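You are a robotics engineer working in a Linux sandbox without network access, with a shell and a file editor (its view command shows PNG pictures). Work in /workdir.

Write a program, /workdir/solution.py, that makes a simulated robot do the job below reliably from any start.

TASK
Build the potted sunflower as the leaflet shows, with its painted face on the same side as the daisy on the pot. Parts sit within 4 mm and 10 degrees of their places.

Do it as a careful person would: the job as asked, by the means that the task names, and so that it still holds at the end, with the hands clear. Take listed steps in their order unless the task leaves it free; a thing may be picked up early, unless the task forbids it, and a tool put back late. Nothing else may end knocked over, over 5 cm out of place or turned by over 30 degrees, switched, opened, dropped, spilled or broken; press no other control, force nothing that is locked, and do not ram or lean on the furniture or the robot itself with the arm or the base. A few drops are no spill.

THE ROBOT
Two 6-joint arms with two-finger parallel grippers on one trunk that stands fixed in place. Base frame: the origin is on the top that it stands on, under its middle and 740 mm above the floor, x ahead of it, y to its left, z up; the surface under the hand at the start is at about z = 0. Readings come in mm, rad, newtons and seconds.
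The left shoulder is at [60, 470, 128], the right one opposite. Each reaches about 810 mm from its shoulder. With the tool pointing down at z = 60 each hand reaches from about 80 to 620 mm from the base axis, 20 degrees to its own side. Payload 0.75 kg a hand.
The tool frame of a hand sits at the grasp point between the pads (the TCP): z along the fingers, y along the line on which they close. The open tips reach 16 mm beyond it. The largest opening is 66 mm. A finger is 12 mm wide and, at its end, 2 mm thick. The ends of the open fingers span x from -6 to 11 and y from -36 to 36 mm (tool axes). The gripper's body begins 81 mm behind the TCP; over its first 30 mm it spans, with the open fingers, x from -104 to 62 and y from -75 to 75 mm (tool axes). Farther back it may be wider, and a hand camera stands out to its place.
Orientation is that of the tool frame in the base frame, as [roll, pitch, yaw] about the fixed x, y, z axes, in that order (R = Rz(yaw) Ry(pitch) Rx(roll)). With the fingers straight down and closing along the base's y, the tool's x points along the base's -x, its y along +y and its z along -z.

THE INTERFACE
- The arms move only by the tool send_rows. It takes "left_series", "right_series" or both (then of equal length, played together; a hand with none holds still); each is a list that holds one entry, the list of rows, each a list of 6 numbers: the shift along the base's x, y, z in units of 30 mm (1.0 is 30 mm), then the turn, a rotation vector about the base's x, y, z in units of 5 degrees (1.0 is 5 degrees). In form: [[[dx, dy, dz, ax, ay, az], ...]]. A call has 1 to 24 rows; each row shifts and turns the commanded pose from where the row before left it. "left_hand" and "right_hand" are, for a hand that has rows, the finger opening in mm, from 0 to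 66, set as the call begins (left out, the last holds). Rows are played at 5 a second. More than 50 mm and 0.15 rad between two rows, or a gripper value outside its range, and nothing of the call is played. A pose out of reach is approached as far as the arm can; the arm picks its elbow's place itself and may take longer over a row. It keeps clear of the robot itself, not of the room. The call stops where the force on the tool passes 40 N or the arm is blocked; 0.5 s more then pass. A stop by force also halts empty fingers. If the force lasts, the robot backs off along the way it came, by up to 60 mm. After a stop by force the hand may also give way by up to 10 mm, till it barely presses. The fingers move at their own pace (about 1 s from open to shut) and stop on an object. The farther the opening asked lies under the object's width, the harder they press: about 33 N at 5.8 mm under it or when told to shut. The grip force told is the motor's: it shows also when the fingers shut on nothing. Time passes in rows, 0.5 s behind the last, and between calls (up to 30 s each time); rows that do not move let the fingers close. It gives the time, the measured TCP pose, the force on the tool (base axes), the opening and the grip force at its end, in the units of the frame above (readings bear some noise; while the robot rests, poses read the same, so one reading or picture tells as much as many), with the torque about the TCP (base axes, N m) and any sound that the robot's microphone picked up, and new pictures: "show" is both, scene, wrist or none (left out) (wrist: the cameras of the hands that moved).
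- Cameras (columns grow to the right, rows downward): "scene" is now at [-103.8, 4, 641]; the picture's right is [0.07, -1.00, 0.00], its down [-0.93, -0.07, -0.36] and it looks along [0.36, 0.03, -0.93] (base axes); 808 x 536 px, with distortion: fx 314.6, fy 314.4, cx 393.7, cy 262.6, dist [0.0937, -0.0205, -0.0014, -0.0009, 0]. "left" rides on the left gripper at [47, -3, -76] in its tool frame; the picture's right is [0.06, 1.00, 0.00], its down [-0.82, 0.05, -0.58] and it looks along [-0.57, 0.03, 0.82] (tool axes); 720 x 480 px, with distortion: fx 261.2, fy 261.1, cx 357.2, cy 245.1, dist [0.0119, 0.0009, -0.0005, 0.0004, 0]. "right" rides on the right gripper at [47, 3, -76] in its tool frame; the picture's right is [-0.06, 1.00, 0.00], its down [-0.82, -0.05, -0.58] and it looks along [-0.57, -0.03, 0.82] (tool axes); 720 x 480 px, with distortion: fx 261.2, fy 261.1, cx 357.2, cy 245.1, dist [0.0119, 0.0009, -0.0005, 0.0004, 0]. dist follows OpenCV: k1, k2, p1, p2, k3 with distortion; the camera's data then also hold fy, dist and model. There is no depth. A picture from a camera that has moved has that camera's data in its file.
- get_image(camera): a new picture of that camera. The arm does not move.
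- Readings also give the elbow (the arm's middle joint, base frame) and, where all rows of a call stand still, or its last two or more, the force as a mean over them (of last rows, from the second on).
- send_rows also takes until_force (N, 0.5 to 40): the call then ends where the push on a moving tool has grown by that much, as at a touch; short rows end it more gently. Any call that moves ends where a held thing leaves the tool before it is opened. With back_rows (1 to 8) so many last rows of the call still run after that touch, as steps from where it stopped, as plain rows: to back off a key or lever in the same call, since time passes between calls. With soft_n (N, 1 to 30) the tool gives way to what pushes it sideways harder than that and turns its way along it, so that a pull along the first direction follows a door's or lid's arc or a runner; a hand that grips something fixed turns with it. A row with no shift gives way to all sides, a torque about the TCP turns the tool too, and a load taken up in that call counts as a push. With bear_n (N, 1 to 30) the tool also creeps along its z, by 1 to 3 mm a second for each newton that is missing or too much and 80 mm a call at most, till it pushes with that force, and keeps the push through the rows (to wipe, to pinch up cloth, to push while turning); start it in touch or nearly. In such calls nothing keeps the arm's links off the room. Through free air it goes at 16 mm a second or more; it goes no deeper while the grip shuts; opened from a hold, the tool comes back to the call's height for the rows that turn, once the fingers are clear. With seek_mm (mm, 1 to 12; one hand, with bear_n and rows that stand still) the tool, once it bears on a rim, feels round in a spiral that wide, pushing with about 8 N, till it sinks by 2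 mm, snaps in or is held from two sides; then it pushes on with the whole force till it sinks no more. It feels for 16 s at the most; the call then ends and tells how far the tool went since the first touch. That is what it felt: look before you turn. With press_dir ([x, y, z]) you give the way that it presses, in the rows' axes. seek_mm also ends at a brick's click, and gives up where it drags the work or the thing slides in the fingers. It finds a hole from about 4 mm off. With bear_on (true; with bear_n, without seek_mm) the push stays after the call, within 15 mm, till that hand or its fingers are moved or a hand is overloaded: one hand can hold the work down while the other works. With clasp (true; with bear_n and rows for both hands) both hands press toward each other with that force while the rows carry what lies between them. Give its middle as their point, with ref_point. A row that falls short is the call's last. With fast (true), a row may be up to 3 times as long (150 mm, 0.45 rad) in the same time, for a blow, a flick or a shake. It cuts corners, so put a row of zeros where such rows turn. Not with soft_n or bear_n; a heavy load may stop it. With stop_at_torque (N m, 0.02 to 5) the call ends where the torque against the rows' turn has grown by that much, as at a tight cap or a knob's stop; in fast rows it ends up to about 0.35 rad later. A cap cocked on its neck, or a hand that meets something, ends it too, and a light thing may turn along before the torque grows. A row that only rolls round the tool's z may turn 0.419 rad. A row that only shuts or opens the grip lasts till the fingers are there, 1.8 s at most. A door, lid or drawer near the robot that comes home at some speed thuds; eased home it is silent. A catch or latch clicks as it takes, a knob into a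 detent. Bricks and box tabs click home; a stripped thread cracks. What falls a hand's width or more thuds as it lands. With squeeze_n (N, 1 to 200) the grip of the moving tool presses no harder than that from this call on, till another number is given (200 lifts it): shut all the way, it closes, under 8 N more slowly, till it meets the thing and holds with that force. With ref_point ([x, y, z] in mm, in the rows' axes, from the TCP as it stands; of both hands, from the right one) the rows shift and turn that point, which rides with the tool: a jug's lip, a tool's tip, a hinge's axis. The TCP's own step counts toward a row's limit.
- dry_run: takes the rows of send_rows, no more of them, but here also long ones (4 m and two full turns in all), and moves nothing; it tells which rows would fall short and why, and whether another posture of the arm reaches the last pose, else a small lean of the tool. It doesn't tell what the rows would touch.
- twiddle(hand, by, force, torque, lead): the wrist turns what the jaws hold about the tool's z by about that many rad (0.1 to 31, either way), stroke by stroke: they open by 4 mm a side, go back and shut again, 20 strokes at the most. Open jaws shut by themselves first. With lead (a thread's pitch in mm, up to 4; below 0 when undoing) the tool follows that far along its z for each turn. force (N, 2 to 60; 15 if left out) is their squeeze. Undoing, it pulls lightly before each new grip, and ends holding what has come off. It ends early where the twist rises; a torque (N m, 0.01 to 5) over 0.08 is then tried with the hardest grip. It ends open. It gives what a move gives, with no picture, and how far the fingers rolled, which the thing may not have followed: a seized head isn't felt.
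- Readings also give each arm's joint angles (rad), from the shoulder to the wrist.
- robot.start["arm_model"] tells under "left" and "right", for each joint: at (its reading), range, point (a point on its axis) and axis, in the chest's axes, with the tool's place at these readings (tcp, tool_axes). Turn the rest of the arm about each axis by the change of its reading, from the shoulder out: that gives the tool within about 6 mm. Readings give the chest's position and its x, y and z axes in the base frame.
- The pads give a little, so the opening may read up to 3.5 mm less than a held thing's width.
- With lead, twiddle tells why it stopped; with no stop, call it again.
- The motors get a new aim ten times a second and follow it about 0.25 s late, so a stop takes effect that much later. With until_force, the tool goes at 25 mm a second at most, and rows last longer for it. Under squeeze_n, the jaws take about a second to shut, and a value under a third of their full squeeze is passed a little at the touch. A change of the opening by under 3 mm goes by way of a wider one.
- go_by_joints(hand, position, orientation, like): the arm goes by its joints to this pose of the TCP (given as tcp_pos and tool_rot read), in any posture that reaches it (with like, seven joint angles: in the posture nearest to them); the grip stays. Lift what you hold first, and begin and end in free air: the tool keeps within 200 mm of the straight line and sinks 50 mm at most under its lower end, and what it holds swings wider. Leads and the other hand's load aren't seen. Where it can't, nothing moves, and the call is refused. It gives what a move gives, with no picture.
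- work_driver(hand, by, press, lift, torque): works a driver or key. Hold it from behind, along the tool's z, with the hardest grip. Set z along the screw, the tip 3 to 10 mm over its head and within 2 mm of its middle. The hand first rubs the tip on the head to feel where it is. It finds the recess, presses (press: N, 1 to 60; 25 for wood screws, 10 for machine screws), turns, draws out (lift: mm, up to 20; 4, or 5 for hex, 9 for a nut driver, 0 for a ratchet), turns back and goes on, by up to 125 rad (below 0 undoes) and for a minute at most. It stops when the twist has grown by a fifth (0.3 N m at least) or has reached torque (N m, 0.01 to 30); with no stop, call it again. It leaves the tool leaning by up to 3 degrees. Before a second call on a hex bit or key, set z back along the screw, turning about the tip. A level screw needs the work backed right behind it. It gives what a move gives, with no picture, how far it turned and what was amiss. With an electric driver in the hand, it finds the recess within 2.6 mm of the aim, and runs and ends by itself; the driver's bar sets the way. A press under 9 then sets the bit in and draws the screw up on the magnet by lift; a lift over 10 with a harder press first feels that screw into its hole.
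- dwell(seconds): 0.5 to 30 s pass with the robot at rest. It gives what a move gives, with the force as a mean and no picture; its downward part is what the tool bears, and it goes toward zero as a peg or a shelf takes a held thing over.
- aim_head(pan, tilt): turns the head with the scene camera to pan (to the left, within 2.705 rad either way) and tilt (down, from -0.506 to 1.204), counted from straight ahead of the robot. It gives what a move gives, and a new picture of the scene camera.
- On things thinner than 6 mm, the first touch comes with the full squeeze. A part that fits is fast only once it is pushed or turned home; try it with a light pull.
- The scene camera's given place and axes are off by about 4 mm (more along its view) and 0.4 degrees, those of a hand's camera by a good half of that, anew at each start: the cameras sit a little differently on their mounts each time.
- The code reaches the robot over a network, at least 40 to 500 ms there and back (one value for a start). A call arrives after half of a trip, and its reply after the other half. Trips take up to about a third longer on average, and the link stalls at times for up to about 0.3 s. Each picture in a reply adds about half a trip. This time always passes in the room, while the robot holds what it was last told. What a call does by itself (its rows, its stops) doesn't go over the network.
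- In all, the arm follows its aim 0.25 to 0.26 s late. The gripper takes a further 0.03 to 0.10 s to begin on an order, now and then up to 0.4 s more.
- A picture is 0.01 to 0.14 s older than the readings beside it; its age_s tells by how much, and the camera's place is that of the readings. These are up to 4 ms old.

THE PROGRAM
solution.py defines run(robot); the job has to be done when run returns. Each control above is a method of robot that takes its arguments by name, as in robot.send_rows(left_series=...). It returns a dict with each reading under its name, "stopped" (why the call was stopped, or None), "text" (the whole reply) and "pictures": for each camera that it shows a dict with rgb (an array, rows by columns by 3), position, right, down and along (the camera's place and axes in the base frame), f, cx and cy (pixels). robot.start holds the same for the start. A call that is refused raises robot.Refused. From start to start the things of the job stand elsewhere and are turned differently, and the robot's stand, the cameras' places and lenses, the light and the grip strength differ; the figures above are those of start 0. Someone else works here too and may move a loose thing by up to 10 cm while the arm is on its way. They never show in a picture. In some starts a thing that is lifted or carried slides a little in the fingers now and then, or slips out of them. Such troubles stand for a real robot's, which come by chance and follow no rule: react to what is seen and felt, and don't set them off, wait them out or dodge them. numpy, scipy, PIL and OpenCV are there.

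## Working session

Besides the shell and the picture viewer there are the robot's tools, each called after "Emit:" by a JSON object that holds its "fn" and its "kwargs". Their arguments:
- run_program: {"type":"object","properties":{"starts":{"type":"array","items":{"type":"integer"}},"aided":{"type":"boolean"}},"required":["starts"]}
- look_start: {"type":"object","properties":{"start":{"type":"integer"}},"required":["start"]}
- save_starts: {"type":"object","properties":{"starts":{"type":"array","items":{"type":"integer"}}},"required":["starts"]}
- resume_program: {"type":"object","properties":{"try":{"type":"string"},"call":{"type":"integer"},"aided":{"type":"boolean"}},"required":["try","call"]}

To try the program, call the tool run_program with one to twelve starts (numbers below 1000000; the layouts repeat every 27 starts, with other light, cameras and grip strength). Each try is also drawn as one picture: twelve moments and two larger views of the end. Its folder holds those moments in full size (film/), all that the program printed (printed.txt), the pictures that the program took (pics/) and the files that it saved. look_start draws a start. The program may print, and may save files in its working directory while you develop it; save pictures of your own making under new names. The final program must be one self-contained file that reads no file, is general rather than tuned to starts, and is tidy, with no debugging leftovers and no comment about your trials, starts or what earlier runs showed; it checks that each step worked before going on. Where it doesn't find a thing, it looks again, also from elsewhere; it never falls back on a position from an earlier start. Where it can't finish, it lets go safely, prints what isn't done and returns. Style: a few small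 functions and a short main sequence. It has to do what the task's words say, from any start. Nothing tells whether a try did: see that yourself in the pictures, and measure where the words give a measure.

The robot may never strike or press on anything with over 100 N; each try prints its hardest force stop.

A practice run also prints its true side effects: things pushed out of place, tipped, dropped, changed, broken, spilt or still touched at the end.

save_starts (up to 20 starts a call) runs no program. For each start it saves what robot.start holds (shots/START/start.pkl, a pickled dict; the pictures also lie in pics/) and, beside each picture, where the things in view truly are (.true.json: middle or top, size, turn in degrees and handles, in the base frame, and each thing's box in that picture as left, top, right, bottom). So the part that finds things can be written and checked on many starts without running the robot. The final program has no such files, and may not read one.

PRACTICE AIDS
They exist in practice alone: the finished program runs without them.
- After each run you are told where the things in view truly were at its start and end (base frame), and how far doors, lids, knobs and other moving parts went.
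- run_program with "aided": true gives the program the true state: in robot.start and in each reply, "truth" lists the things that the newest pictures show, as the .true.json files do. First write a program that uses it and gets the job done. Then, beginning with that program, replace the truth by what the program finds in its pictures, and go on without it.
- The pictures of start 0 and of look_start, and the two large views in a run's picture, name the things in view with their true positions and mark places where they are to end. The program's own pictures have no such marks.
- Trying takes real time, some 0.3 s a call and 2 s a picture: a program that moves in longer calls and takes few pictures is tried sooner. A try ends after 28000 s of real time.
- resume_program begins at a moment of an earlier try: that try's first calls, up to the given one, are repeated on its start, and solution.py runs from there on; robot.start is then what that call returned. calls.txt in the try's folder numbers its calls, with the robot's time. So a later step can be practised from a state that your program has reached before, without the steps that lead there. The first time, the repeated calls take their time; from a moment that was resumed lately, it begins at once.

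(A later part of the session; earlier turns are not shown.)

```bash
cd /workdir; cat src/f_find.py
```

```text
# ---------------------------------------------------------------- finding the things

def resting(shape, turn, level=4):
    """The pose of a shape that is turned over like this and lies on a level."""
    frame = pose(turn)
    return lifted(frame, level - min(moved(frame, corners)[:, 2].min() for _, _, corners in shape))


def lying(shape, turns, spacing):
    return [(resting(shape, turn), range(0, 360 if norm(turn) % 180 else 180, spacing)) for turn in turns]


KINDS = {   # name: shape, tint of its patch, and the poses and yaws in which it may stand or lie
    "leaflet": (LEAFLET, "clay", [(pose(), range(-126, -53, 3))]),
    "pot": (POT, "clay", [(pose(), [0])]),
    "disc": (DISC, "yellow", [(pose(shift=70 * Z), range(-180, 0, 8))]),
    "leaves": (LEAVES, "green", lying(LEAVES, [REST, 24 * Y, 90 * X, 180 * X], 12)),
    "stem": (STEM, "green", [(resting(STEM, REST, 11), [0, 45])] + lying(STEM, [94 * X], 8)),
    "clip": (CLIP, "green", lying(CLIP, [REST, 71 * Y, 97 * X, 180 * X], 20)),
}


def share(counts):
    """What part of the outline in view lies on edges."""
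    total, matched = np.sum(counts, axis=0)
    return matched / max(total, 30)


def match(bench, shots, spreads, starts=8):
    """Fits things, each within its spread, to pictures; starts afresh while the worst one fits poorly."""
    sights, best = [(shot, thing) for shot in shots for thing in spreads], (-1, [])
    guesses = [thing.doubt(Guess(spread)) for thing, spread in spreads.items()]
    unknowns = guesses + [shot.slack for shot in shots]
    for _ in range(starts):
        counts = fit(sights, guesses, bench.things.values(), reaches=(12, 8, 6, 4, 3, 2, 2))
        shares = [share(counts[index::len(guesses)]) for index in range(len(guesses))]
        best = max(best, (min(shares), [guess.value.copy() for guess in unknowns]), key=first)
        if min(shares) > 0.6:
            break
        guess = guesses[np.argmin(shares)]
        guess.value = bench.dice.normal(0, 1.5 * guess.spread)
    for guess, value in zip(unknowns, best[1]):
        guess.value = value * (best[0] > 0.45)
    return best[0]


def record(bench, name, thing):
    """Notes where a thing is, and with it the stand that it is still in."""
    bench.things[name], frame = thing, thing.pose()
    if name == "stem" and tilt_of(frame) < 10 and frame[2, 3] < 20:
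        bench.things["board"] = Thing(BOARD, pose(((yaw_of(frame) + 45) % 90 - 45) * Z, frame[:3, 3] * [1, 1, 0]))
    if name == "disc" and abs(frame[2, 3] - 70) < 10:
        bench.things["holder"] = Thing(HOLDER, pose(yaw_of(frame) * Z, frame[:3, 3] * [1, 1, 0]))


def wide_views(bench, from_head):
    """Pictures of the bench, as many as are asked for: from the head and from the free hands."""
    if from_head:
        yield bench.overview()
    for x, y in ((150, -200), (150, 200), (150, 0), (0, -150), (0, 150), (330, -330), (330, 300)):
        arm = bench.left if y > 0 else bench.right
        if not bench.load(arm):
            shot = look(bench, arm, np.array([x, y, 0.0]), 380, 75, margin=35)
            park(bench, arm)
            yield shot
    yield bench.overview()


def survey(bench, names, wanted, from_head=True):
    """Finds these things roughly, and looks on from elsewhere till the wanted one is among them."""
    missing = list(names)
    for shot in wide_views(bench, from_head):
        for name in list(missing):
            known = [thing for key, thing in bench.things.items() if key not in missing or key == "leaflet" != name]
            found = candidates(shot, *KINDS[name], known)
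            if found and found[0][0] > 0.42:
                record(bench, name, Thing(KINDS[name][0], found[0][1]))
                missing.remove(name)
        if wanted not in missing:
            return
    raise Trouble(f"the {wanted} is not to be seen")


def circle_pot(bench, arm):
    """Looks at the pot from all round; returns what was sighted, with a first fit of the arm's errors."""
    pot, own, sights = bench.things["pot"], [], []
    for guess in arm.unknown:
        guess.value[:] = 0
    for distance, elevation, rolled in ((260, 60, 0), (230, 40, 0), (210, 65, 70), (210, 30, -50),
                                        (150, 80, 0), (200, 30, 50), (190, 60, -90), (200, 25, 150)):
        margin = 35 - 5 * min(len(own), 3)
        shot = look(bench, arm, pot.centre() - 20 * Z, distance, elevation, own[-2:], margin, rolled=rolled)
        if arm.unknown and not sights:
            sights.append((shot, shot.hands[bench.arms.index(arm)]))
            fit(sights, [arm.mount], reaches=(24, 16, 10, 6, 4, 2))
        if aim(shot, pot, 70) > 0.35:
            own.append(shot)
            sights.append((shot, pot))
            fit(sights, arm.unknown, bench.things.values(), reaches=(6, 3))
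    park(bench, arm)
    if len(own) < 6:
        raise Trouble("the pot is not where it was seen")
    return sights


def daisy_turn(bench, shots):
    """By how many degrees the daisy lies off the pot's -y."""
    pot, turns = bench.things["pot"], np.arange(-180, 180, 2)
    outward = np.c_[np.sin(np.radians(turns)), -np.cos(np.radians(turns)), 0 * turns]
    wall = moved(pot.pose(), [outward * (38.7 + height / 6) + height * Z for height in range(20, 44, 2)])
    normals, white, weight = (outward - Z / 6) @ pot.pose()[:3, :3].T, 0, 0.3
    for shot in shots:
        rays, pixels = shot.camera()[:3, 3] - wall, shot.pixels(wall)
        facing = np.maximum((rays * normals).sum(2) / norm(rays, axis=2) - 0.2, 0)
        facing *= sample(layers(shot, bench.things.values()), pixels, cv2.INTER_NEAREST) == POT[0][0]
        white, weight = white + (facing * (1 - sample(shot.tints["clay"], pixels))).sum(0), weight + facing.sum(0)
    profile = gaussian_filter1d(white / weight, 5, mode="wrap")
    if profile.max() < 0.3:
        raise Trouble("the daisy is not to be seen")
    return turns[np.argmax(profile)]


def measure_pot(bench):
    """Finds the pot's pose and the daisy's side exactly, and the first time also the errors of both arms."""
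    pot, sights = bench.things["pot"], circle_pot(bench, bench.left) + circle_pot(bench, bench.right)
    spread, errors = [0.01, 0.01, 30, 8, 8, 0.01], bench.left.unknown + bench.right.unknown
    fit(sights, [pot.doubt(Guess(spread))] + errors, bench.things.values(), reaches=(4, 3, 2))
    pot.doubt(Guess(spread))
    pot.frame = pot.frame @ pose(daisy_turn(bench, [shot for shot, thing in sights if thing is pot]) * Z)
    counts = fit(sights, [pot.guess] + errors, bench.things.values(), reaches=(3, 2, 2, 2))
    if sum(share([count]) < 0.55 for count in counts) > 2 or aim(bench.overview(), pot, 8) < 0.3:
        raise Trouble("the pictures of the pot do not agree")
    bench.left.unknown = bench.right.unknown = []


def find_wall(bench):
    """Finds the dark seam between the bench and the wall on the left."""
    shot, ys = bench.shoot(bench.left)[0], np.arange(560, 700)
    strip = np.array([[[x, y, 0] for y in ys] for x in range(200, 360, 5)])
    profile = np.median(sample(shot.tints["dark"], shot.pixels(strip)), axis=0)
    ridge = gaussian_filter1d(profile, 2) - gaussian_filter1d(profile, 12)
    if ridge.max() > 0.05:
        bench.walls[1] = ys[np.argmax(ridge)] - 5


def shows_face(shots, disc):
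    """Whether the disc's -y side is the one with the yellow petals."""
    petals, votes = moved(disc.pose() @ pose(90 * X), lathe((30, 0), (36, 0), (42, 0))), 0
    for shot in shots:
        eye = moved(inv(disc.pose()), shot.camera()[:3, 3])
        votes -= eye[1] / norm(eye) * (sample(shot.tints["yellow"], shot.pixels(petals)[None]).mean() - 0.4)
    return votes > 0


def best_fit(shots, shape, frames, others):
    """Fits a shape to pictures from each of these poses in turn; returns the best share and its thing."""
    fits = []
    for frame in frames:
        thing = Thing(shape, frame)
        guess = thing.doubt(Guess([15, 0.01 if shape is DISC else 15, 15, 10, 10, 10]))
        counts = fit([(shot, thing) for shot in shots], [guess], others, reaches=(16, 12, 8, 6, 4, 3, 2, 2))
        fits.append((share(counts), thing))
        if fits[-1][0] > 0.85:
            break
    return max(fits, key=first)


def locate(bench, name):
    """Finds a part's pose exactly, from a few pictures of the nearer hand's camera."""
    shape, rough, shots = KINDS[name][0], bench.things[name], []
    arm = bench.left if rough.centre()[1] > 0 else bench.right
    for elevation in (60, 40, 50):
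        toward = yaw_of(rough.pose()) + 90 if shape is DISC else None
        shots.append(look(bench, arm, rough.centre(), 140 if shape is CLIP else 180, elevation, shots, toward=toward))
        shots[-1].slack = loose(0.2, 0.8)
    del bench.things[name]
    others = list(bench.things.values())
    seen = (frame for shot in shots for _, frame in candidates(shot, *KINDS[name], others)[:3])
    _, thing = best_fit(shots, shape, itertools.chain([rough.pose()], seen), others)
    quality, thing = best_fit(shots, shape, [thing.pose() @ pose(spin * Z) for spin in (0, 30, -30, 90)], others)
    if quality < (0.42 if shape is DISC else 0.55):
        raise Trouble(f"the {name} is not where it was seen")
    flip = 180 * (shape is DISC and not shows_face(shots, thing))
    record(bench, name, Thing(shape, thing.pose() @ pose(flip * Z)))
    return shots
```

```bash
cd /workdir; cat src/g_build.py; cat dev/harness.py; cat tools/brief.sh; cat tmp/ends.py
```

```text
# ---------------------------------------------------------------- building

Hold = collections.namedtuple("Hold", "point headings width back turns worth", defaults=[3])
Step = collections.namedtuple("Step", "name base entry seat holds")
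QUARTERS = np.outer((0, 180, 90, 270), Z)
STEPS = [   # the part's height in its base's frame at entry and when seated, and how it may be gripped and turned
    Step("stem", "pot", 72, 37, [Hold(105 * Z, (0, 90, 180, 270), 10, 0, QUARTERS)]),
    Step("leaves", "stem", 150, 62, [Hold(11.5 * Z, (0, 180), 24, 0, QUARTERS[:2]), Hold(11.5 * Z, (0, 180), 24, 4, QUARTERS[:2])]),
    Step("clip", "stem", 150, 134, [Hold(30 * Z, (0, 180), 15.5, 0, QUARTERS[:2]), Hold(30 * Z, (90, 270), 39.4, 3, QUARTERS[:2], 2)]),
    Step("disc", "clip", 101, 83, [Hold(REST, (0, 180), 1.2, 6, [REST]), Hold(REST, (0, 180), 1.2, 6, np.outer((6, -6, 20, -20, 40, -40), Y), 0.5)]),
]
IN_HAND = [1.5, 6, 4, 3, 0.6, 3]      # a held part slides and turns between the pads, but hardly any other way
ON_PLANT = [1.5, 1.5, 1.5, 4, 4, 3]
ON_BENCH = [0.3, 0.3, 1, 4, 4, 3]
HOVER = 20                            # how high a part waits over its entry


def gape(width):
    """How far the fingers open around a part."""
    return min(max(width + 16, 28), OPEN)


def seat_of(bench, step):
    return bench.things[step.base].pose() @ pose(shift=step.seat * Z)


def on_plant(bench, name):
    return name in bench.things and norm((bench.things[name].centre() - bench.things["pot"].centre())[:2]) < 20


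def in_hand(bench, name):
    return name in bench.things and bench.things[name].arm is not None


def grasps(bench, step):
    """Yields ways to grip a part, the plainest first, each after marks for the room that it leaves."""
    thing, seat = bench.things[step.name], seat_of(bench, step)
    arms = sorted(bench.arms, key=lambda arm: norm(arm.shoulder - thing.centre()))
    for hold, arm in itertools.product(step.holds, arms):
        here, there = Room(bench, arm, gape(hold.width)), Room(bench, arm, gape(hold.width), [thing])
        tools = [upright(heading, lean, hold.point) @ pose(shift=-PAD - hold.back * Z)
                 for heading in hold.headings for lean in range(-90, 91, 5)]
        for tool in sorted(tools, key=lambda tool: (thing.pose() @ tool)[2, 2] + tool[2, 2]):
            picking = min(here.comfort(thing.pose() @ tool) // 4, 3)
            for turn in hold.turns if picking > 0 else []:
                placing = there.comfort(seat @ pose(turn) @ tool, step.entry - step.seat + HOVER + 12) // 4
                yield (np.clip(placing, 0, min(picking, hold.worth)), picking), arm, hold, tool, turn


def choose_grasp(bench, step):
    """The arm, hold and tool pose to take a part by; turns the part's frame to the way it is to be seated."""
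    options = []
    for option in grasps(bench, step):
        options.append(option)
        if option[0][0] == 3:
            break
    if not options:
        raise Trouble(f"no grasp of the {step.name} leaves room")
    _, arm, hold, tool, turn = max(options, key=lambda option: option[0][0] or option[0][1] / 10)
    thing = bench.things[step.name]
    bench.things[step.name] = Thing(thing.shape, thing.pose() @ pose(-turn))
    return arm, hold, pose(turn) @ tool


def pick(bench, step):
    """Takes a part up, and checks that it is in the hand."""
    park_both(bench)
    arm, hold, grasp = choose_grasp(bench, step)
    thing = bench.things[step.name]
    above = Room(bench, arm, gape(hold.width)).rise(arm.solve(thing.pose() @ grasp))
    travel(bench, arm, above)
    arm.settle(arm.true(above), 2, 5)
    if match(bench, bench.shoot(arm), {thing: [1] * 6}, 1) < 0.35:
        raise Trouble(f"the {step.name} was moved")
    tool = thing.pose() @ grasp
    arm.grip(gape(hold.width))
    if not arm.glide(lifted(tool, 2), 12):
        raise Trouble(f"the fingers met something above the {step.name}")
    arm.settle(tool)
    arm.grip(0)
    if not hold.width - 4.5 < arm.read("grip_width") < hold.width + 2:
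        arm.grip(gape(hold.width))
        raise Trouble(f"the fingers missed the {step.name}")
    frame = inv(arm.tool()) @ thing.pose()
    bench.things[step.name] = Thing(thing.shape, pose(shift=-moved(frame, hold.point)[1] * Y) @ frame, arm)
    withdraw(bench, arm)


def let_go(bench, name):
    thing = bench.things[name]
    bench.things[name] = Thing(thing.shape, thing.pose())
    thing.arm.grip(gape(thing.arm.read("grip_width")))
    withdraw(bench, thing.arm)


def set_down(bench, name):
    """Puts the held part on a free, plain spot of the bench: upright if it can stand so, else tipped."""
    thing = bench.things[name]
    arm, shot = thing.arm, bench.overview()
    room, options = Room(bench, arm), []
    for _ in range(300):
        spot = np.r_[bench.dice.uniform((60, -330), (330, 330)), 0]
        tip = bench.dice.choice({"stem": [90], "disc": [0]}.get(name, [0, 90]))
        tool = pose(bench.dice.uniform(0, 360) * Z, spot) @ resting(thing.shape, tip * X, 20) @ inv(thing.local())
        if np.ptp(sample(shot.tints["dark"], shot.pixels(spot + lathe((10, 0), (20, 0), (30, 0)))[None])) < 0.25:
            options.append((room.comfort(tool) - tip / 12, tool))
    comfort, tool = max(options, key=lambda option: option[0], default=(0, None))
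    if comfort > 0:
        travel(bench, arm, arm.solve(lifted(tool, 10)))
    arm.glide(lifted(arm.tool(), -arm.tool()[2, 3]), 5, 6)
    let_go(bench, name)


def sight_in(bench, step, shots):
    """Fits a part and its base to these pictures, so that each is known relative to the other."""
    part, base = bench.things[step.name], bench.things[step.base]
    for shot in shots:
        if shot.arm is not part.arm:
            shot.slack.spread = loose(0.4, 3).spread
    spreads = {part: np.array(IN_HAND if part.arm else ON_PLANT), base: ON_BENCH if step.base == "pot" else ON_PLANT}
    if part.shape is DISC:
        spreads[part][1] = 0.01      # no turn about its own axis can be seen
    if match(bench, shots, spreads) < 0.45:
        raise Trouble(f"the {step.name} or the {step.base} is not where it should be")


def is_seated(bench, step, shots):
    sight_in(bench, step, shots)
    misses = [inv(seat_of(bench, step) @ pose(turn)) @ bench.things[step.name].pose() for turn in step.holds[0].turns]
    return any(norm(miss[:3, 3]) < 3.2 and norm(turn_of(miss)) < 7 for miss in misses)


def place(bench, step):
    """Brings the held part over its base, lines it up under the other hand's eye and pushes it home."""
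    held, base = bench.things[step.name], bench.things[step.base]
    arm, watcher = held.arm, bench.other(held.arm)

    def tool_at(height):
        return base.pose() @ pose(shift=height * Z) @ inv(held.local())

    if step.name != "disc":
        match(bench, bench.shoot(arm), {held: IN_HAND})
    way = [arm.solve(tool_at(height)) for height in (step.entry + HOVER, step.entry, step.seat)]
    if any(joints is None for joints in way):
        set_down(bench, step.name)
        raise Trouble(f"the {step.name} has to be gripped anew")
    travel(bench, arm, way[0])
    arm.settle(tool_at(step.entry + HOVER - 3), 2, 4)
    mouth, shots = moved(base.pose(), (step.entry - 60 * (step.name == "disc")) * Z), []
    for bound in ([], way):
        shots.append(look(bench, watcher, mouth, 150, 30 if step.base == "pot" else 10, shots, 12, bound=bound))
    sight_in(bench, step, shots + bench.shoot(arm))
    for _ in range(3):
        arm.glide(tool_at(step.entry + 5), 8)
        arm.settle(tool_at(step.entry + 4), 0.7, 2)
        sight_in(bench, step, shots + bench.shoot(watcher, arm))
        arm.settle(tool_at(step.entry + 3), 0.45, 2)
        arm.glide(tool_at(step.entry - 12), 2, 7)
        if gap(tool_at(step.entry), arm.tool())[5] > 4:
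            break
    else:
        raise Trouble(f"the {step.name} does not go in")
    arm.glide(tool_at(step.seat + 5), 7, 10)
    arm.glide(tool_at(step.seat - 3), 2, 7)
    let_go(bench, step.name)
    return bench.shoot(watcher, arm)


def restack(bench):
    for step in STEPS[:len(bench.built)]:
        bench.things[step.name] = Thing(KINDS[step.name][0], seat_of(bench, step))


def follow_pot(bench):
    """Checks that the pot is still in its place; if it is not, finds it and the plant on it anew."""
    pot, shot = bench.things["pot"], bench.overview()
    score, shift = slide(shot, pot, layers(shot, bench.things.values()), 70)
    if score > 0.3 and norm(shift) < 3.5 and bench.steady:
        return
    bench.steady = False
    if score > 0.3:
        spot = shot.ground(shot.pixels(pot.centre()) + shift, pot.centre()[2])[0]
        bench.things["pot"] = Thing(POT, pose(shift=spot - pot.centre()) @ pot.pose())
    else:
        survey(bench, ["pot"], "pot", from_head=False)
    restack(bench)
    measure_pot(bench)
    restack(bench)
    bench.steady = True


def add(bench, step):
    """Gets one part onto the plant."""
    park_both(bench)
    follow_pot(bench)
    astray = [name for name in KINDS if name != "pot" and not on_plant(bench, name) and not in_hand(bench, name)]
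    survey(bench, astray, step.name, from_head=step.name in bench.things)
    if not in_hand(bench, step.name):
        shots = locate(bench, step.name)
        if on_plant(bench, step.name) and is_seated(bench, step, shots):
            return
        pick(bench, step)
    if not is_seated(bench, step, place(bench, step)):
        raise Trouble(f"the {step.name} does not sit right")


def prepare(bench):
    """Finds everything and calibrates both arms."""
    survey(bench, ["leaflet"], None)
    park_both(bench)
    survey(bench, list(KINDS), "pot")
    measure_pot(bench)
    find_wall(bench)


def clear_up(bench):
    for name in KINDS:
        if in_hand(bench, name):
            set_down(bench, name)
    park_both(bench)


def still_held(bench, thing):
    """The opening tells whether a part is between the fingers; for the thin disc it takes a picture."""
    if thing.shape is not DISC:
        return thing.arm.read("grip_width") > 3
    return match(bench, bench.shoot(thing.arm), {thing: [1, 0.01, 3, 1, 1, 1]}, 1) > 0.4


def recover(bench):
    """Notes a part that has left the fingers, and gets both hands out from among the things."""
    for name, thing in bench.things.items():
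        if thing.arm and not still_held(bench, thing):
            bench.things[name] = Thing(thing.shape, thing.pose())
    for arm in bench.arms:
        if arm.read("grip_width") < OPEN - 5:
            withdraw(bench, arm)


def persist(bench, job, *arguments):
    """Does a job, trying again after any trouble; tells whether it got done."""
    for _ in range(8):
        try:
            recover(bench)
            job(bench, *arguments)
            return True
        except Trouble as trouble:
            print(trouble)
    return False


def run(robot):
    bench = Bench(robot)
    if persist(bench, prepare):
        for step in STEPS:
            if not persist(bench, add, step):
                break
            bench.built.append(step.name)
    persist(bench, clear_up)
    left_over = [step.name for step in STEPS[len(bench.built):]]
    print(f"not built in: {', '.join(left_over)}" if left_over else "the sunflower is built")
# ======== development harness (not part of the final program)
import re, pickle, sys, time, traceback
np.set_printoptions(precision=1, suppress=True, linewidth=220)
TXT=open('log.txt','w'); REPLIES=[]; STATE={'n':0,'fits':0,'truth':{}, 'calls':0}
NAMES={'pot':'daisy pot','stem':'square stem','leaves':'leaf pair','clip':'disc clip','disc':'sunflower disc','leaflet':'sunflower leaflet'}
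def say(*a): print(f"[{STATE['calls']} {STATE.get('t',0):.0f}s]",*a,file=TXT,flush=True)
def name_of(t): return next((k for k,v in KINDS.items() if v[0] is t.shape),'hand')
def overlay(shot,things,others=(),size=330,label=''):
    mask=layers(shot,list(things)+list(others)); pts=[]
    for t in things:
        for tint,p,px,n in outline(shot,t,mask):
            o,th=find_edges(shot,tint,px,n,2); pts+=list(zip(px,th&(abs(o)<1.2)))
    a=np.array([p for p,_ in pts]) if pts else np.array([[0,0],[720,480]]); c=(a.min(0)+a.max(0))/2; r=(a.max(0)-a.min(0)).max()/2+12
    sc=size/2/r; M=np.array([[sc,0,-(c[0]-r)*sc],[0,sc,-(c[1]-r)*sc]])
    im=cv2.warpAffine(np.ascontiguousarray(shot.lens['rgb'][...,::-1]),M,(size,size),flags=cv2.INTER_CUBIC)
    for p,ok in pts: cv2.circle(im,tuple(np.int32((M[:,:2]@p+M[:,2])*8)),7,(255,0,0) if ok else (0,0,255),-1,cv2.LINE_AA,3)
    cv2.putText(im,label,(3,14),0,.45,(255,0,255),1)
    return im
def draw(sights,others,tag):
    shots=list(dict.fromkeys(s for s,_ in sights)); ims=[overlay(s,[t for q,t in sights if q is s],others,label=f"{tag} {s.arm.side if s.arm else ''}") for s in shots]
    cols=min(6,len(ims)); ims+=[ims[0]*0]*(-len(ims)%cols)
    cv2.imwrite(f"fit_{STATE['calls']:04d}_{STATE['fits']:03d}_{tag}.jpg",np.vstack([np.hstack(ims[i:i+cols]) for i in range(0,len(ims),cols)]))
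_fit=fit
def fit(sights,guesses,others=(),**kw):
    c=_fit(sights,guesses,others,**kw); who=sys._getframe(1).f_code.co_name; who=sys._getframe(2).f_code.co_name if who=='match' else who; STATE['fits']+=1
    if who!='circle_pot' or len(sights)==1:
        say('fit',who,[name_of(t) for _,t in sights[:2]],' '.join(f'{b}/{a}' for a,b in c),*[g.value for g in guesses]); draw(sights,others,who)
    return c
def traced(f):
    def g(*a,**k):
        t=time.process_time()
        try: r=f(*a,**k)
        except Exception as e: say('!!',f.__name__,repr(e)); raise
        note=''
        if f.__name__ in('survey','locate','measure_pot','pick','sight_in','let_go'):
            for n,th in a[0].things.items():
                T=STATE['truth'].get(NAMES.get(n))
                if T and (f.__name__=='survey' or (n=='pot' and f.__name__=='measure_pot') or n in [getattr(x,k,x) for x in a[1:] if not isinstance(x,list) for k in ('name','base')]):
                    pts=np.vstack([c for _,_,c in th.shape]); mid=moved(th.pose(),(pts.min(0)+pts.max(0))/2)
                    note+=f" {n}{mid-T['centre']}y{(yaw_of(th.pose())-T['yaw']+180)%360-180:.1f}t{tilt_of(th.pose()):.1f}/{T['tilt']}"
        if f.__name__=='choose_grasp': note=f'{r[0].side} width {r[1].width} back {r[1].back} worth {r[1].worth} lean {tilt_of(r[2]@pose(180*X)):.0f}'
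        if f.__name__=='find_wall': note=a[0].walls
        if f.__name__=='is_seated': m=inv(seat_of(a[0],a[1]))@a[0].things[a[1].name].pose(); note=f'{r} {m[:3,3]} {turn_of(m)}'
        if f.__name__ in('shows_face','still_held'): note=r
        if f.__name__=='daisy_turn': note=r
        say(f.__name__,[getattr(x,'name',x) for x in a[1:2] if hasattr(x,'name') or isinstance(x,str)],f'{time.process_time()-t:.1f}s',note); return r
    return g
for _n in ('survey','locate','measure_pot','pick','place','sight_in','let_go','choose_grasp','daisy_turn','find_wall','is_seated','shows_face','set_down','recover','add','prepare','follow_pot','still_held','clear_up'): globals()[_n]=traced(globals()[_n])
def watched(f):
    def g(self,goal,*a,**k):
        STATE['goal']=goal; STATE['arm']=self; n=STATE['calls']; STATE['rows']=[]; r=f(self,goal,*a,**k); STATE['arm']=None
        say(' ',f.__name__,self.side,a,'->',r,STATE['calls']-n,'calls, miss',gap(self.tool(),goal),'w',self.read('grip_width'))
        if f.__name__=='glide' and a[0]<8: say('     ',' '.join(STATE['rows']))
        return r
    return g
Arm.glide=watched(Arm.glide); Arm.settle=watched(Arm.settle)
_send=Arm.send
def send(self,commands,*a,**k):
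    _send(self,commands,*a,**k)
    if STATE.get('arm') is self: e=gap(self.tool(),STATE['goal']); STATE['rows'].append(f"({e[3]:.1f} {e[4]:.1f} {e[5]:.1f} F{self.read('force')[2]:.0f})")
    d=gap(self.chain(self.joints())[0],self.chain(self.command)[0])
    if norm(d[3:])>22 or norm(d[:3])>4: say('   LAG',self.side,d,self.joints()*100)
Arm.send=send
class Spy:
    def __init__(s,robot): s.robot=robot; s.start=robot.start; s.Refused=robot.Refused; s.note(robot.start)
    def note(s,r):
        REPLIES.append(r); STATE['t']=r.get('t',0)
        for t in r.get('truth') or []:
            o=STATE['truth'].get(t['name'])
            if o and (norm(np.subtract(o['centre'],t['centre']))>2.5 or abs((o['yaw']-t['yaw']+180)%360-180)>2.5 or abs(o['tilt']-t['tilt'])>2.5): say('   TRUTH',t['name'],o['centre'],o['yaw'],o['tilt'],'->',t['centre'],t['yaw'],t['tilt'])
            STATE['truth'][t['name']]=t
        for line in r.get('text','').split('\n'):
            if not re.match(r'(t:|left_|right_|chest|head pan|left joints|right joints|stops so far|hardest press|stopped)',line): say('TEXT',line)
        if r.get('stopped'): say('STOPPED',r['stopped'])
    def __getattr__(s,n):
        def call(**k):
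            r=getattr(s.robot,n)(**k); STATE['calls']+=1; s.note(r); return r
        return call
_run=run
def run(robot):
    try: _run(Spy(robot))
    except Exception: say(traceback.format_exc()); print(traceback.format_exc()[-700:])
    finally: pickle.dump(REPLIES,open('log.pkl','wb')); print('t',STATE['t'],'calls',STATE['calls'],'cpu',round(time.process_time()))
#!/bin/bash
for d in "$@"; do echo "== $d"; grep -E "!!|TEXT|STOPPED|LAG|is_seated \[|choose_grasp|still_held|measure_pot \[|locate \[|set_down|Traceback|Error" $d/log.txt | grep -v "fit \|!! add\|!! prepare" | cut -c1-${W:-200}; done
import pickle,sys
for d in sys.argv[1:]:
    R=pickle.load(open(d+'/log.pkl','rb')); last={}
    for r in R:
        for t in r.get('truth') or []: last[t['name']]=t
    print(d)
    for n,t in last.items():
        if n in('daisy pot','square stem','leaf pair','disc clip','sunflower disc'): print('  ',n,t['centre'],t['yaw'],t['tilt'],{k:v for k,v in t.items() if k not in('name','centre','yaw','tilt','box','boxes')})
```

```bash
cd /workdir; cat tools/shape.py; cat tools/fake.py; cat tmp/t20.py; ls runs | tail -30; ls tools dev
```

```text
"""dev helpers: overlay + shape parameter fitting"""
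import pickle,sys,os
os.environ.setdefault('OMP_NUM_THREADS','1')
src=''.join(open('/workdir/src/'+f).read() for f in sorted(os.listdir('/workdir/src')) if f.endswith('.py'))
exec(compile(src,'src','exec'))
np.set_printoptions(precision=2,suppress=True,linewidth=200)
def overlay(shot,things,others=(),box=None,sc=3,size=420,label=''):
    mask=layers(shot,list(things)+list(others)); pts=[]
    for t in things:
        for tint,p,px,n in outline(shot,t,mask):
            o,th=find_edges(shot,tint,px,n,2); pts+=list(zip(px,th&(abs(o)<1.2)))
    if box is None:
        a=np.array([p for p,_ in pts]) if pts else np.array([[0,0],[720,480]]); c=(a.min(0)+a.max(0))/2; r=(a.max(0)-a.min(0)).max()/2+12; box=(c[0]-r,c[1]-r,2*r)
    sc=size/box[2]; M=np.array([[sc,0,-box[0]*sc],[0,sc,-box[1]*sc]])
    im=cv2.warpAffine(np.ascontiguousarray(shot.lens['rgb'][...,::-1]),M,(size,size),flags=cv2.INTER_CUBIC)
    for p,ok in pts: cv2.circle(im,tuple(np.int32((M[:,:2]@p+M[:,2])*8)),9,(255,0,0) if ok else (0,0,255),-1,cv2.LINE_AA,3)
    cv2.putText(im,label,(3,14),0,.45,(255,0,255),1)
    return im
def mosaic(ims,cols,name='/workdir/tmp/m.png'):
    ims=list(ims)
    while len(ims)%cols: ims.append(ims[0]*0)
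    cv2.imwrite(name,np.vstack([np.hstack(ims[i:i+cols]) for i in range(0,len(ims),cols)]))
def shapefit(sights,guesses,makers,p0,others=(),iters=6,sig=3.0,reach=3,swell=0.002):
    """makers: {thing: f(p)->shape}. Joint Gauss-Newton on poses + shape parameters."""
    p=np.array(p0,float); shots=list(dict.fromkeys(s for s,_ in sights)); things=list(dict.fromkeys([t for _,t in sights]+list(others)))
    guesses=list(guesses)+[s.slack for s in shots]; spread=np.concatenate([g.spread for g in guesses]+[np.broadcast_to(sig,len(p)),[swell]])
    for it in range(iters):
        for t,f in makers.items(): t.shape=f(p)
        rows=[];mis=[]; masks={s:layers(s,things) for s in shots}
        for s,t in sights:
            lev=leverage(s,t,guesses); seen=s.relative(t); full=t.shape
            var=[makers[t](p+0.05*e) for e in np.eye(len(p))] if t in makers else None
            for k in range(len(full)):
                t.shape=[full[k]]
                for tint,pt,px,n in outline(s,t,masks[s]):
                    o,th=find_edges(s,tint,px,n,reach); sl=np.c_[n,-(n*pt[:,:2]).sum(1)/pt[:,2]]*s.lens['f']/pt[:,2:]
                    def sup(c):
                        r=s.project(rim(moved(seen,c))); e=np.roll(r,-1,0)-r; ok=norm(e,axis=1)>1e-6; nn=(e[:,::-1]*[1,-1])[ok]/norm(e[ok],axis=1)[:,None]
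                        return -((px[:,None]-r[ok])*nn).sum(2).max(1)
                    D=np.array([(sup(v[k][2])-sup(full[k][2]))/0.05 for v in var]).T if var else np.zeros((len(o),len(p)))
                    rows.append(np.c_[np.c_[np.cross(pt,sl),sl]@lev,D,np.ones(len(o))][th]); mis.append(o[th])
            t.shape=full
        rows=np.vstack(rows);mis=np.concatenate(mis); val=np.concatenate([g.value for g in guesses]+[p-p0,[0]]); step=val*0
        for scale in np.geomspace(reach,0.7,5):
            w=rows.T/(1+((mis-rows@step)/scale)**2)**2/.36; step=np.linalg.solve(w@rows+np.diag(spread**-2.),w@mis-val/spread**2)
        for g,c in zip(guesses,step[:6*len(guesses)].reshape(-1,6)): g.value+=c
        p+=step[6*len(guesses):-1]
    for t,f in makers.items(): t.shape=f(p)
    print('p',p,'swell',step[-1].round(2),'med px',np.median(abs(mis-rows@step)).round(3),'n',len(mis))
    return p
import json
class FakeBench:
    def __init__(b,st):
        b.robot=b; b.start=b.reading=st; b.arms=[Arm(b,s) for s in('left','right')]
def truth(n):
    T={}
    for c in('scene','left','right'): T.update({t['name']:t for t in json.load(open(f'/workdir/shots/{n}/pics/000_{c}.true.json'))['things']})
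    return T
def start(n):
    st=pickle.load(open(f'/workdir/shots/{n}/start.pkl','rb')); return st,Shot(st['pictures']['scene'],st,FakeBench(st).arms),truth(n)
"""kinematic stand-in: checks planning on all layouts without vision"""
exec(open('/workdir/tools/shape.py').read())
import time,traceback
NAMES={'pot':'daisy pot','stem':'square stem','leaves':'leaf pair','clip':'disc clip','disc':'sunflower disc','leaflet':'sunflower leaflet'}
real_candidates=candidates
def world(n):
    st,sh,T=start(n); W={}
    for k,v in NAMES.items():
        if v not in T or (k in('clip','leaves') and T[v]['tilt']>10): f=real_candidates(sh,*KINDS[k],[])[0][1]
        else:
            t=T[v]; z=t['centre'][2] if k=='disc' else t['foot_top_z'][0]; f=pose(t['yaw']*Z,t['centre'][:2]+[z])
            if k=='disc': f=f@pose(-3*X)
        W[k]=f
    return st,W
class FakeRobot:
    class Refused(Exception): pass
    def __init__(r,st):
        r.start=r.now=dict(st); r.now['text']=''; r.now['stopped']=None; r.b=FakeBench(st); r.cmd={a.side:a.chain(a.joints())[0] for a in r.b.arms}; r.q={a.side:a.joints() for a in r.b.arms}
        r.t=0; r.calls=0; r.pics=0; r.worst=(99,''); r.bench=None
    def aim_head(r,**k): r.t+=1.2; r.calls+=1; r.pics+=1; return r.now
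    def send_rows(r,show=None,**k):
        r.calls+=1; r.now=dict(r.now); n=0
        for a in r.b.arms:
            rows=k.get(a.side+'_series')
            if not rows: continue
            r.pics+=bool(show); n=len(rows[0]); assert n<=24
            if a.side+'_hand' in k:
                w=k[a.side+'_hand']; r.now[a.side+'_grip_width']=w if w else r.hold.width-0.5
            for row in rows[0]:
                row=np.array(row)*[30,30,30,5,5,5]; assert norm(row[:3])<50 and norm(row[3:])<8.59,row
                c=pose(row[3:])@r.cmd[a.side]; c[:3,3]=r.cmd[a.side][:3,3]+row[:3]; r.cmd[a.side]=c; q=r.q[a.side]
                for _ in range(8): q=q+a.toward(c,q,a.chain(q)[0])
                assert norm(gap(c,a.chain(q)[0]))<1 and abs(q-r.q[a.side]).max()<.5,('jump',q,r.q[a.side])
                r.q[a.side]=q
            T=a.chain(q)[0]; r.now[a.side+'_joint angles']=np.insert(q,2,0); r.now[a.side+'_tcp_pos']=T[:3,3]; r.now[a.side+'_tool_rot']=Rotation.from_matrix(T[:3,:3]).as_euler('xyz')
            r.now[a.side+'_force']=np.zeros(3)
            for s in STEPS:
                th=r.bench.things.get(s.name)
                if th and th.arm and th.arm.side==a.side:
                    m=(inv(seat_of(r.bench,s))@T@th.local())[:3,3]
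                    if norm(m[:2])<5 and m[2]<0.5 or moved(T@th.local(),th.points())[:,2].min()<0 and r.setting: r.now[a.side+'_force']=20*Z
        r.t+=n*.2+.8; return r.now
class FakeShot:
    def __init__(s,bench,arm):
        s.arm=arm; s.cam=arm.tool()@pose(shift=CAMERA) if arm else pose(shift=(-104,4,641)); s.slack=loose(1,1); s.hands=[None,None]; s.tints={'dark':np.zeros((9,9),np.float32)}
    def camera(s): return s.cam
    def pixels(s,p): return p[...,:2]*0
def shoot(b,*arms):
    b.call("send_rows", **{arm.side + "_series": [[[0] * 6]] for arm in arms}, show="wrist"); return [FakeShot(b,a) for a in arms]
def overview(b): b.call('aim_head'); return FakeShot(b,None)
Bench.shoot=shoot; Bench.overview=overview
_init=Bench.__init__
def init(b,r): _init(b,r); r.bench=b
Bench.__init__=init
fit=lambda sights,*a,**k: np.array([[100,100]]*len(sights)); aim=lambda *a:1; _sl,_la=slide,layers; slide=lambda s,*a:(1,np.zeros(2)) if isinstance(s,FakeShot) else _sl(s,*a); layers=lambda s,*a:0 if isinstance(s,FakeShot) else _la(s,*a); daisy_turn=lambda *a:0; shows_face=lambda *a:True
def find_wall(b): b.walls[1]=598 if R.n in (2,7,17,21,4,20,16) else 640
def candidates(shot,shape,*a): return [(1,R.W[k]) for k,v in KINDS.items() if v[0] is shape]
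LOG=[]
_cg=choose_grasp
def choose_grasp(b,s):
    t=time.process_time(); arm,hold,g=_cg(b,s); R.hold=hold; th=b.things[s.name]
    LOG.append(f"{s.name} {arm.side[0]}{[h is hold for h in s.holds].index(True)} {tilt_of(g@pose(180*X)):.0f} {Room(b,arm,gape(hold.width)).comfort(th.pose()@g):.0f}/{Room(b,arm,gape(hold.width),[th]).comfort(seat_of(b,s)@g,s.entry-s.seat+32):.0f}")
    return arm,hold,g
_lg=let_go
def let_go(b,name): _lg(b,name); R.W[name]=b.things[name].pose()
_sd=set_down
def set_down(b,name): R.setting=True; LOG.append('SETDOWN'); _sd(b,name); R.setting=False
def print_(*a): LOG.append('<'+' '.join(map(str,a))+'>')
def trial(n,change=None):
    global R,print
    st,W=world(n); R=FakeRobot(st); R.W=W; R.n=n; R.setting=False; LOG.clear(); t=time.process_time()
    if change: change(W)
    print=print_
    try: run(R)
    except Exception as e: LOG.append(traceback.format_exc()[-900:])
    del print
    print(f'{n:2} t{R.t:.0f} c{R.calls} p{R.pics} cpu{time.process_time()-t:.0f} |',' | '.join(LOG),flush=True)
if __name__=='__main__':
    for n in map(int,sys.argv[1:]): trial(n)
exec(open('/workdir/tools/shape.py').read())
for d,calls in (('runs/014_start17',(167,180,191)),('runs/014_start14',(138,151))):
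    R=pickle.load(open(d+'/log.pkl','rb')); b=FakeBench(R[0]); arm=b.arms[1]
    for c in calls:
        b.reading=R[c]; q=arm.joints(); tool,axes,elbow,wrist=arm.chain(q)
        print(d,c,'q',q,'tcp',tool[:3,3],'z',tool[:3,2],'x',tool[:3,0],'\n   elbow',elbow,'wrist',wrist,'sh',arm.shoulder, 'w',arm.read('grip_width'))
        H=moved(tool,np.vstack([HAND_SKIN,FINGER_SKIN+33*Y,(FINGER_SKIN+33*Y)*[1,-1,1]]))
        S=skin(SHOULDERS,5); dd=cdist(H,S); i,j=np.unravel_index(dd.argmin(),dd.shape); print('   hand-shoulder',dd.min(),moved(inv(tool),H[i]),S[j])
        U=np.linspace(arm.shoulder,elbow,30); dd=cdist(H,U); i,j=np.unravel_index(dd.argmin(),dd.shape); print('   hand-upper',dd.min(),moved(inv(tool),H[i]),j)
        M=skin(MAST,5); dd=cdist(H,M); print('   hand-mast',dd.min())
        print('   ',R[c]['text'].split('\n')[0][:150])
002_start1
004_start2
005_start13
005_start8
006_start13
007_start13
008_start13
009_start13
010_start13
011_start13
012_start0
012_start13
012_start21
012_start25
013_start21
014_start0
014_start1
014_start14
014_start17
014_start18
014_start20
014_start25
014_start5
dev:
base.py
e1.py
e2.py
e3.py
e4.py
harness.py
kin.py

tools:
brief.sh
build.sh
fake.py
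fitkin.py
mosaic.py
overview.py
sfm.py
shape.py
```

```bash
cd /workdir; grep -n "" runs/014_start1/log.txt | sed -n 1,60p | cut -c1-220; ls runs/014_start1 | head -40; ls runs/014_start1/pics | head -70 | tr '\n' ' '
```

```text
1:[0 0s] recover [] 0.0s 
2:[1 1s] survey [] 1.7s  leaflet[ 2.6 -5.  -0.5]y1.0t0.0/0
3:[4 12s] survey [] 7.7s  leaflet[ 2.9 -5.  -0.5]y1.0t0.0/0 pot[ 3.1 -4.7  2.1]y83.0t0.0/0 disc[  0.4 -10.2   0. ]y0.0t0.0/93 leaves[ 3.7 -5.4 -5.4]y179.0t0.0/0 stem[ 4.7 -4.2  0. ]y80.0t0.0/0 clip[ 7.2 -3.2 -5.5]y-11.0t
4:[7 29s] fit circle_pot ['hand'] 193/289 [ 0.1  0.1 -0.3 -0.8  0.7 -1.7]
5:[18 66s]    TRUTH daisy pot [124.0, 54.0, 36.0] -83.0 0 -> [135.0, 134.0, 36.0] -83.0 0
6:[28 94s] !! measure_pot Trouble('the pot is not where it was seen')
7:[28 94s] !! prepare Trouble('the pot is not where it was seen')
8:[28 94s] recover [] 0.0s 
9:[29 95s] survey [] 2.0s  leaflet[ 3.  -5.1 -0.5]y1.0t0.0/0 pot[ -7.9 -84.7   2.1]y83.0t0.0/0 disc[  0.4 -10.2   0. ]y0.0t0.0/93 leaves[ 3.7 -5.4 -5.4]y179.0t0.0/0 stem[ 4.7 -4.2  0. ]y80.0t0.0/0 clip[ 7.2 -3.2 -5.5]y-1
10:[30 98s] survey [] 6.3s  leaflet[ 3.  -5.1 -0.5]y1.0t0.0/0 pot[ 4.3 -5.5  2.1]y83.0t0.0/0 disc[  0.4 -10.5   0. ]y0.0t0.0/93 leaves[ 3.7 -5.4 -5.4]y179.0t0.0/0 stem[ 4.6 -4.3  0. ]y80.0t0.0/0 clip[ 7.2 -3.2 -5.5]y-11.
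11:[32 109s] fit circle_pot ['hand'] 256/290 [ 0.   0.  -0.2 -0.3  1.  -1.8]
12:[53 179s] fit circle_pot ['hand'] 163/252 [ 0.4  0.8 -0.7 -1.7 -2.1  7.8]
13:[72 233s] !! measure_pot Trouble('the pot is not where it was seen')
14:[72 233s] !! prepare Trouble('the pot is not where it was seen')
15:[72 233s] recover [] 0.0s 
16:[73 234s] survey [] 1.6s  leaflet[ 3.2 -5.  -0.5]y1.0t0.0/0 pot[ 4.3 -5.5  2.1]y83.0t0.0/0 disc[  0.4 -10.5   0. ]y0.0t0.0/93 leaves[ 3.7 -5.4 -5.4]y179.0t0.0/0 stem[ 4.6 -4.3  0. ]y80.0t0.0/0 clip[ 7.2 -3.2 -5.5]y-11
17:[74 237s] survey [] 6.7s  leaflet[ 2.9 -5.1 -0.5]y1.0t0.0/0 pot[ 4.1 -5.5  2. ]y83.0t0.0/0 disc[  0.4 -10.6   0. ]y0.0t0.0/93 leaves[ 3.7 -5.4 -5.4]y179.0t0.0/0 stem[ 4.6 -4.2  0. ]y80.0t0.0/0 clip[ 7.2 -3.3 -5.5]y-11
18:[76 250s] fit circle_pot ['hand'] 267/289 [ 0.2  0.2 -0.2 -1.5  1.  -2.3]
19:[96 310s] fit circle_pot ['hand'] 242/285 [ 0.2 -0.4  0.1  3.5  0.7 -1.2]
20:[113 363s] fit measure_pot ['hand', 'pot'] 267/290 143/169 170/196 189/201 194/216 239/246 191/213 195/216 210/212 241/284 135/152 171/182 193/208 175/192 248/257 189/206 193/217 190/200 [ 0.  -0.   0.  -8.1  4.5  0. 
21:[113 363s] daisy_turn [] 0.2s -84
22:[113 363s] fit measure_pot ['hand', 'pot'] 267/290 138/166 169/198 187/200 196/217 242/246 196/213 196/218 211/212 242/285 136/151 174/185 193/208 178/192 256/257 188/206 199/219 188/198 [ 0.   0.  -0.1 -0.1 -2.6  0. 
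23:[114 370s] measure_pot [] 15.1s  pot[-6.5 -1.1  2.1]y-1.1t0.0/0
24:[115 371s] find_wall [] 0.1s [680 634]
25:[115 371s] prepare [] 23.5s 
26:[115 371s] recover [] 0.0s 
27:[116 372s] follow_pot [] 0.1s 
28:[117 373s] survey [] 5.1s  leaflet[-7.4 -3.2 -0.5]y1.0t0.0/0 pot[-6.5 -1.1  2.1]y-1.1t0.0/0 disc[-7.8 -7.6  0. ]y0.0t0.0/93 leaves[ 0.6 -2.1 -5.4]y179.0t0.0/0 stem[-2.4 -0.3  0. ]y125.0t0.0/0 clip[ 0.1  0.3 -5.5]y-11.
29:[124 400s] fit best_fit ['stem', 'stem'] 59/116 95/144 77/138 [ 0.7  0.6  2.1 -1.9  2.  -1.1]
30:[124 400s] fit best_fit ['stem', 'stem'] 93/116 106/146 95/134 [ 0.   0.2  9.1  0.2 -1.7 -1.4]
31:[124 400s] fit best_fit ['stem', 'stem'] 45/107 6/214 8/188 [  7.9   1.4 -24.6  -0.6  13.7 -19.3]
32:[124 400s] fit best_fit ['stem', 'stem'] 11/53 23/83 0/0 [-14.9  17.4   7.7  -2.9  -0.8   4. ]
33:[124 400s] fit best_fit ['stem', 'stem'] 8/116 31/143 0/141 [-3.8 -8.7  5.9 12.5 -2.   6.2]
34:[124 400s] fit best_fit ['stem', 'stem'] 93/116 106/146 95/134 [  0.    0.2   9.1 -15.2   6.7  -1.4]
35:[124 400s] fit best_fit ['stem', 'stem'] 5/17 29/60 0/0 [ 3.3 -0.3 16.2  0.1  3.   1.3]
36:[124 400s] fit best_fit ['stem', 'stem'] 93/116 105/146 97/135 [ 0.1  0.2  9.1 -1.6 -1.1 -1.6]
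37:[124 400s] fit best_fit ['stem', 'stem'] 0/219 0/102 21/99 [  5.    7.9 -15.4   6.3  -0.4   8. ]
38:[124 400s] fit best_fit ['stem', 'stem'] 14/126 16/93 1/84 [ 10.2  -0.6 -22.8   2.6   1.5   1. ]
39:[124 400s] fit best_fit ['stem', 'stem'] 93/116 106/146 97/135 [ 0. -0.  0. -0.  0. -0.]
40:[124 400s] fit best_fit ['stem', 'stem'] 59/116 95/144 76/138 [0.5 0.5 7.5 0.1 0.2 0.4]
41:[124 400s] fit best_fit ['stem', 'stem'] 94/116 105/146 97/135 [-0.  -0.  29.9 -0.   0.  -0. ]
42:[124 400s] fit best_fit ['stem', 'stem'] 93/116 105/146 97/135 [ 0. -0.  0.  0. -0. -0.]
43:[124 400s] locate ['stem'] 9.7s  stem[-5.1 -0.4 -1.6]y89.1t0.2/0
44:[125 412s] choose_grasp ['stem'] 0.4s right width 10 back 0 worth 3 lean 25
45:[127 417s]   settle right (2, 5) -> None 1 calls, miss [ 0.4 -0.2  0.   1.5 -0.9  0.8] w 66.0
46:[128 418s] fit pick ['stem'] 127/143 [ 0.   0.3  1.1 -0.9  0.2  0. ]
47:[135 426s]   glide right (12,) -> True 6 calls, miss [-0.1  0.2  0.1 -1.2 -0.5 -0.2] w 28.1
48:[136 427s]   settle right () -> None 1 calls, miss [ 0.2 -0.  -0.1 -0.1 -0.2 -0.3] w 28.1
49:[138 430s]    TRUTH square stem [115.0, -124.0, 86.0] -80.0 1 -> [115.0, -127.0, 86.0] -80.0 0
50:[138 430s]    TRUTH flower parts board [75.0, -186.0, 20.0] -80.0 0 -> [76.0, -189.0, 20.0] -80.0 0
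51:[139 431s]    TRUTH square stem [115.0, -127.0, 86.0] -80.0 0 -> [116.0, -128.0, 91.0] -80.0 0
52:[140 432s]    TRUTH square stem [116.0, -128.0, 91.0] -80.0 0 -> [116.0, -126.0, 99.0] -80.0 0
53:[141 433s]    TRUTH square stem [116.0, -126.0, 99.0] -80.0 0 -> [116.0, -126.0, 106.0] -80.0 0
54:[142 433s]    TRUTH square stem [116.0, -126.0, 106.0] -80.0 0 -> [114.0, -124.0, 113.0] -80.0 0
55:[142 433s]   glide right (6, 22) -> True 5 calls, miss [-0.2  0.2  0.1 -0.6  0.2 -0.6] w 9.0
56:[142 433s]       (0.2 -2.3 -28.0 F-2) (0.4 -3.0 -23.3 F-3) (0.6 -1.6 -14.7 F-3) (0.8 -1.6 -7.9 F-3) (-0.6 0.2 -0.6 F-3)
57:[143 434s]    TRUTH square stem [114.0, -124.0, 113.0] -80.0 0 -> [114.0, -125.0, 125.0] -80.0 0
58:[144 435s]    TRUTH square stem [114.0, -125.0, 125.0] -80.0 0 -> [116.0, -125.0, 135.0] -80.0 0
59:[144 435s]   glide right (15, 22) -> True 2 calls, miss [ 0.3 -0.  -0.3  0.4 -0.7 -0.2] w 9.0
60:[144 435s] pick ['stem'] 1.0s  pot[-6.5 -1.1  2.1]y-1.1t0.0/0 stem[-4.7 -0.6 -0.9]y-90.0t0.4/0
calls.txt
film
film.png
fit_0007_001_circle_pot.jpg
fit_0032_007_circle_pot.jpg
fit_0053_016_circle_pot.jpg
fit_0076_022_circle_pot.jpg
fit_0096_031_circle_pot.jpg
fit_0113_040_measure_pot.jpg
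fit_0113_041_measure_pot.jpg
fit_0124_042_best_fit.jpg
fit_0124_043_best_fit.jpg
fit_0124_044_best_fit.jpg
fit_0124_045_best_fit.jpg
fit_0124_046_best_fit.jpg
fit_0124_047_best_fit.jpg
fit_0124_048_best_fit.jpg
fit_0124_049_best_fit.jpg
fit_0124_050_best_fit.jpg
fit_0124_051_best_fit.jpg
fit_0124_052_best_fit.jpg
fit_0124_053_best_fit.jpg
fit_0124_054_best_fit.jpg
fit_0124_055_best_fit.jpg
fit_0128_056_pick.jpg
fit_0145_057_place.jpg
fit_0153_058_sight_in.jpg
fit_0165_059_sight_in.jpg
fit_0199_060_sight_in.jpg
fit_0212_061_best_fit.jpg
fit_0212_062_best_fit.jpg
fit_0216_063_pick.jpg
fit_0233_064_place.jpg
fit_0246_065_sight_in.jpg
fit_0252_066_sight_in.jpg
fit_0296_067_sight_in.jpg
fit_0308_068_best_fit.jpg
fit_0308_069_best_fit.jpg
fit_0313_070_pick.jpg
fit_0329_071_place.jpg
000_left.json 000_left.png 000_right.json 000_right.png 000_scene.json 000_scene.png 001_scene.json 001_scene.png 005_scene.json 005_scene.png 009_left.json 009_left.png 012_left.json 012_left.png 014_left.json 014_left.png 017_left.json 017_left.png 023_left.json 023_left.png 027_left.json 027_left.png 031_left.json 031_left.png 035_left.json 035_left.png 039_scene.json 039_scene.png 040_scene.json 040_scene.png 043_left.json 043_left.png 047_left.json 047_left.png 050_left.json 050_left.png 054_left.json 054_left.png 057_left.json 057_left.png 059_left.json 059_left.png 063_left.json 063_left.png 066_left.json 066_left.png 071_right.json 071_right.png 073_right.json 073_right.png 076_right.json 076_right.png 079_right.json 079_right.png 083_right.json 083_right.png 087_right.json 087_right.png 089_right.json 089_right.png 091_right.json 091_right.png 095_scene.json 095_scene.png 096_scene.json 096_scene.png 098_left.json 098_left.png 101_left.json 101_left.png 
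```

```bash
cd /workdir; python3 - <<'E'
import cv2,numpy as np
d='runs/014_start1/'
ims=[cv2.resize(cv2.imread(d+f),(480,480)) for f in('fit_0053_016_circle_pot.jpg','fit_0096_031_circle_pot.jpg')]
p=[cv2.imread(d+f'pics/{n}_right.png') for n in('071','073','076','079')]
top=np.hstack(ims+[np.zeros((480,480,3),np.uint8)])
cv2.imwrite('tmp/m.png',np.vstack([top,np.hstack(p[:2]),np.hstack(p[2:])]))
E
```

```text
(no output)
```

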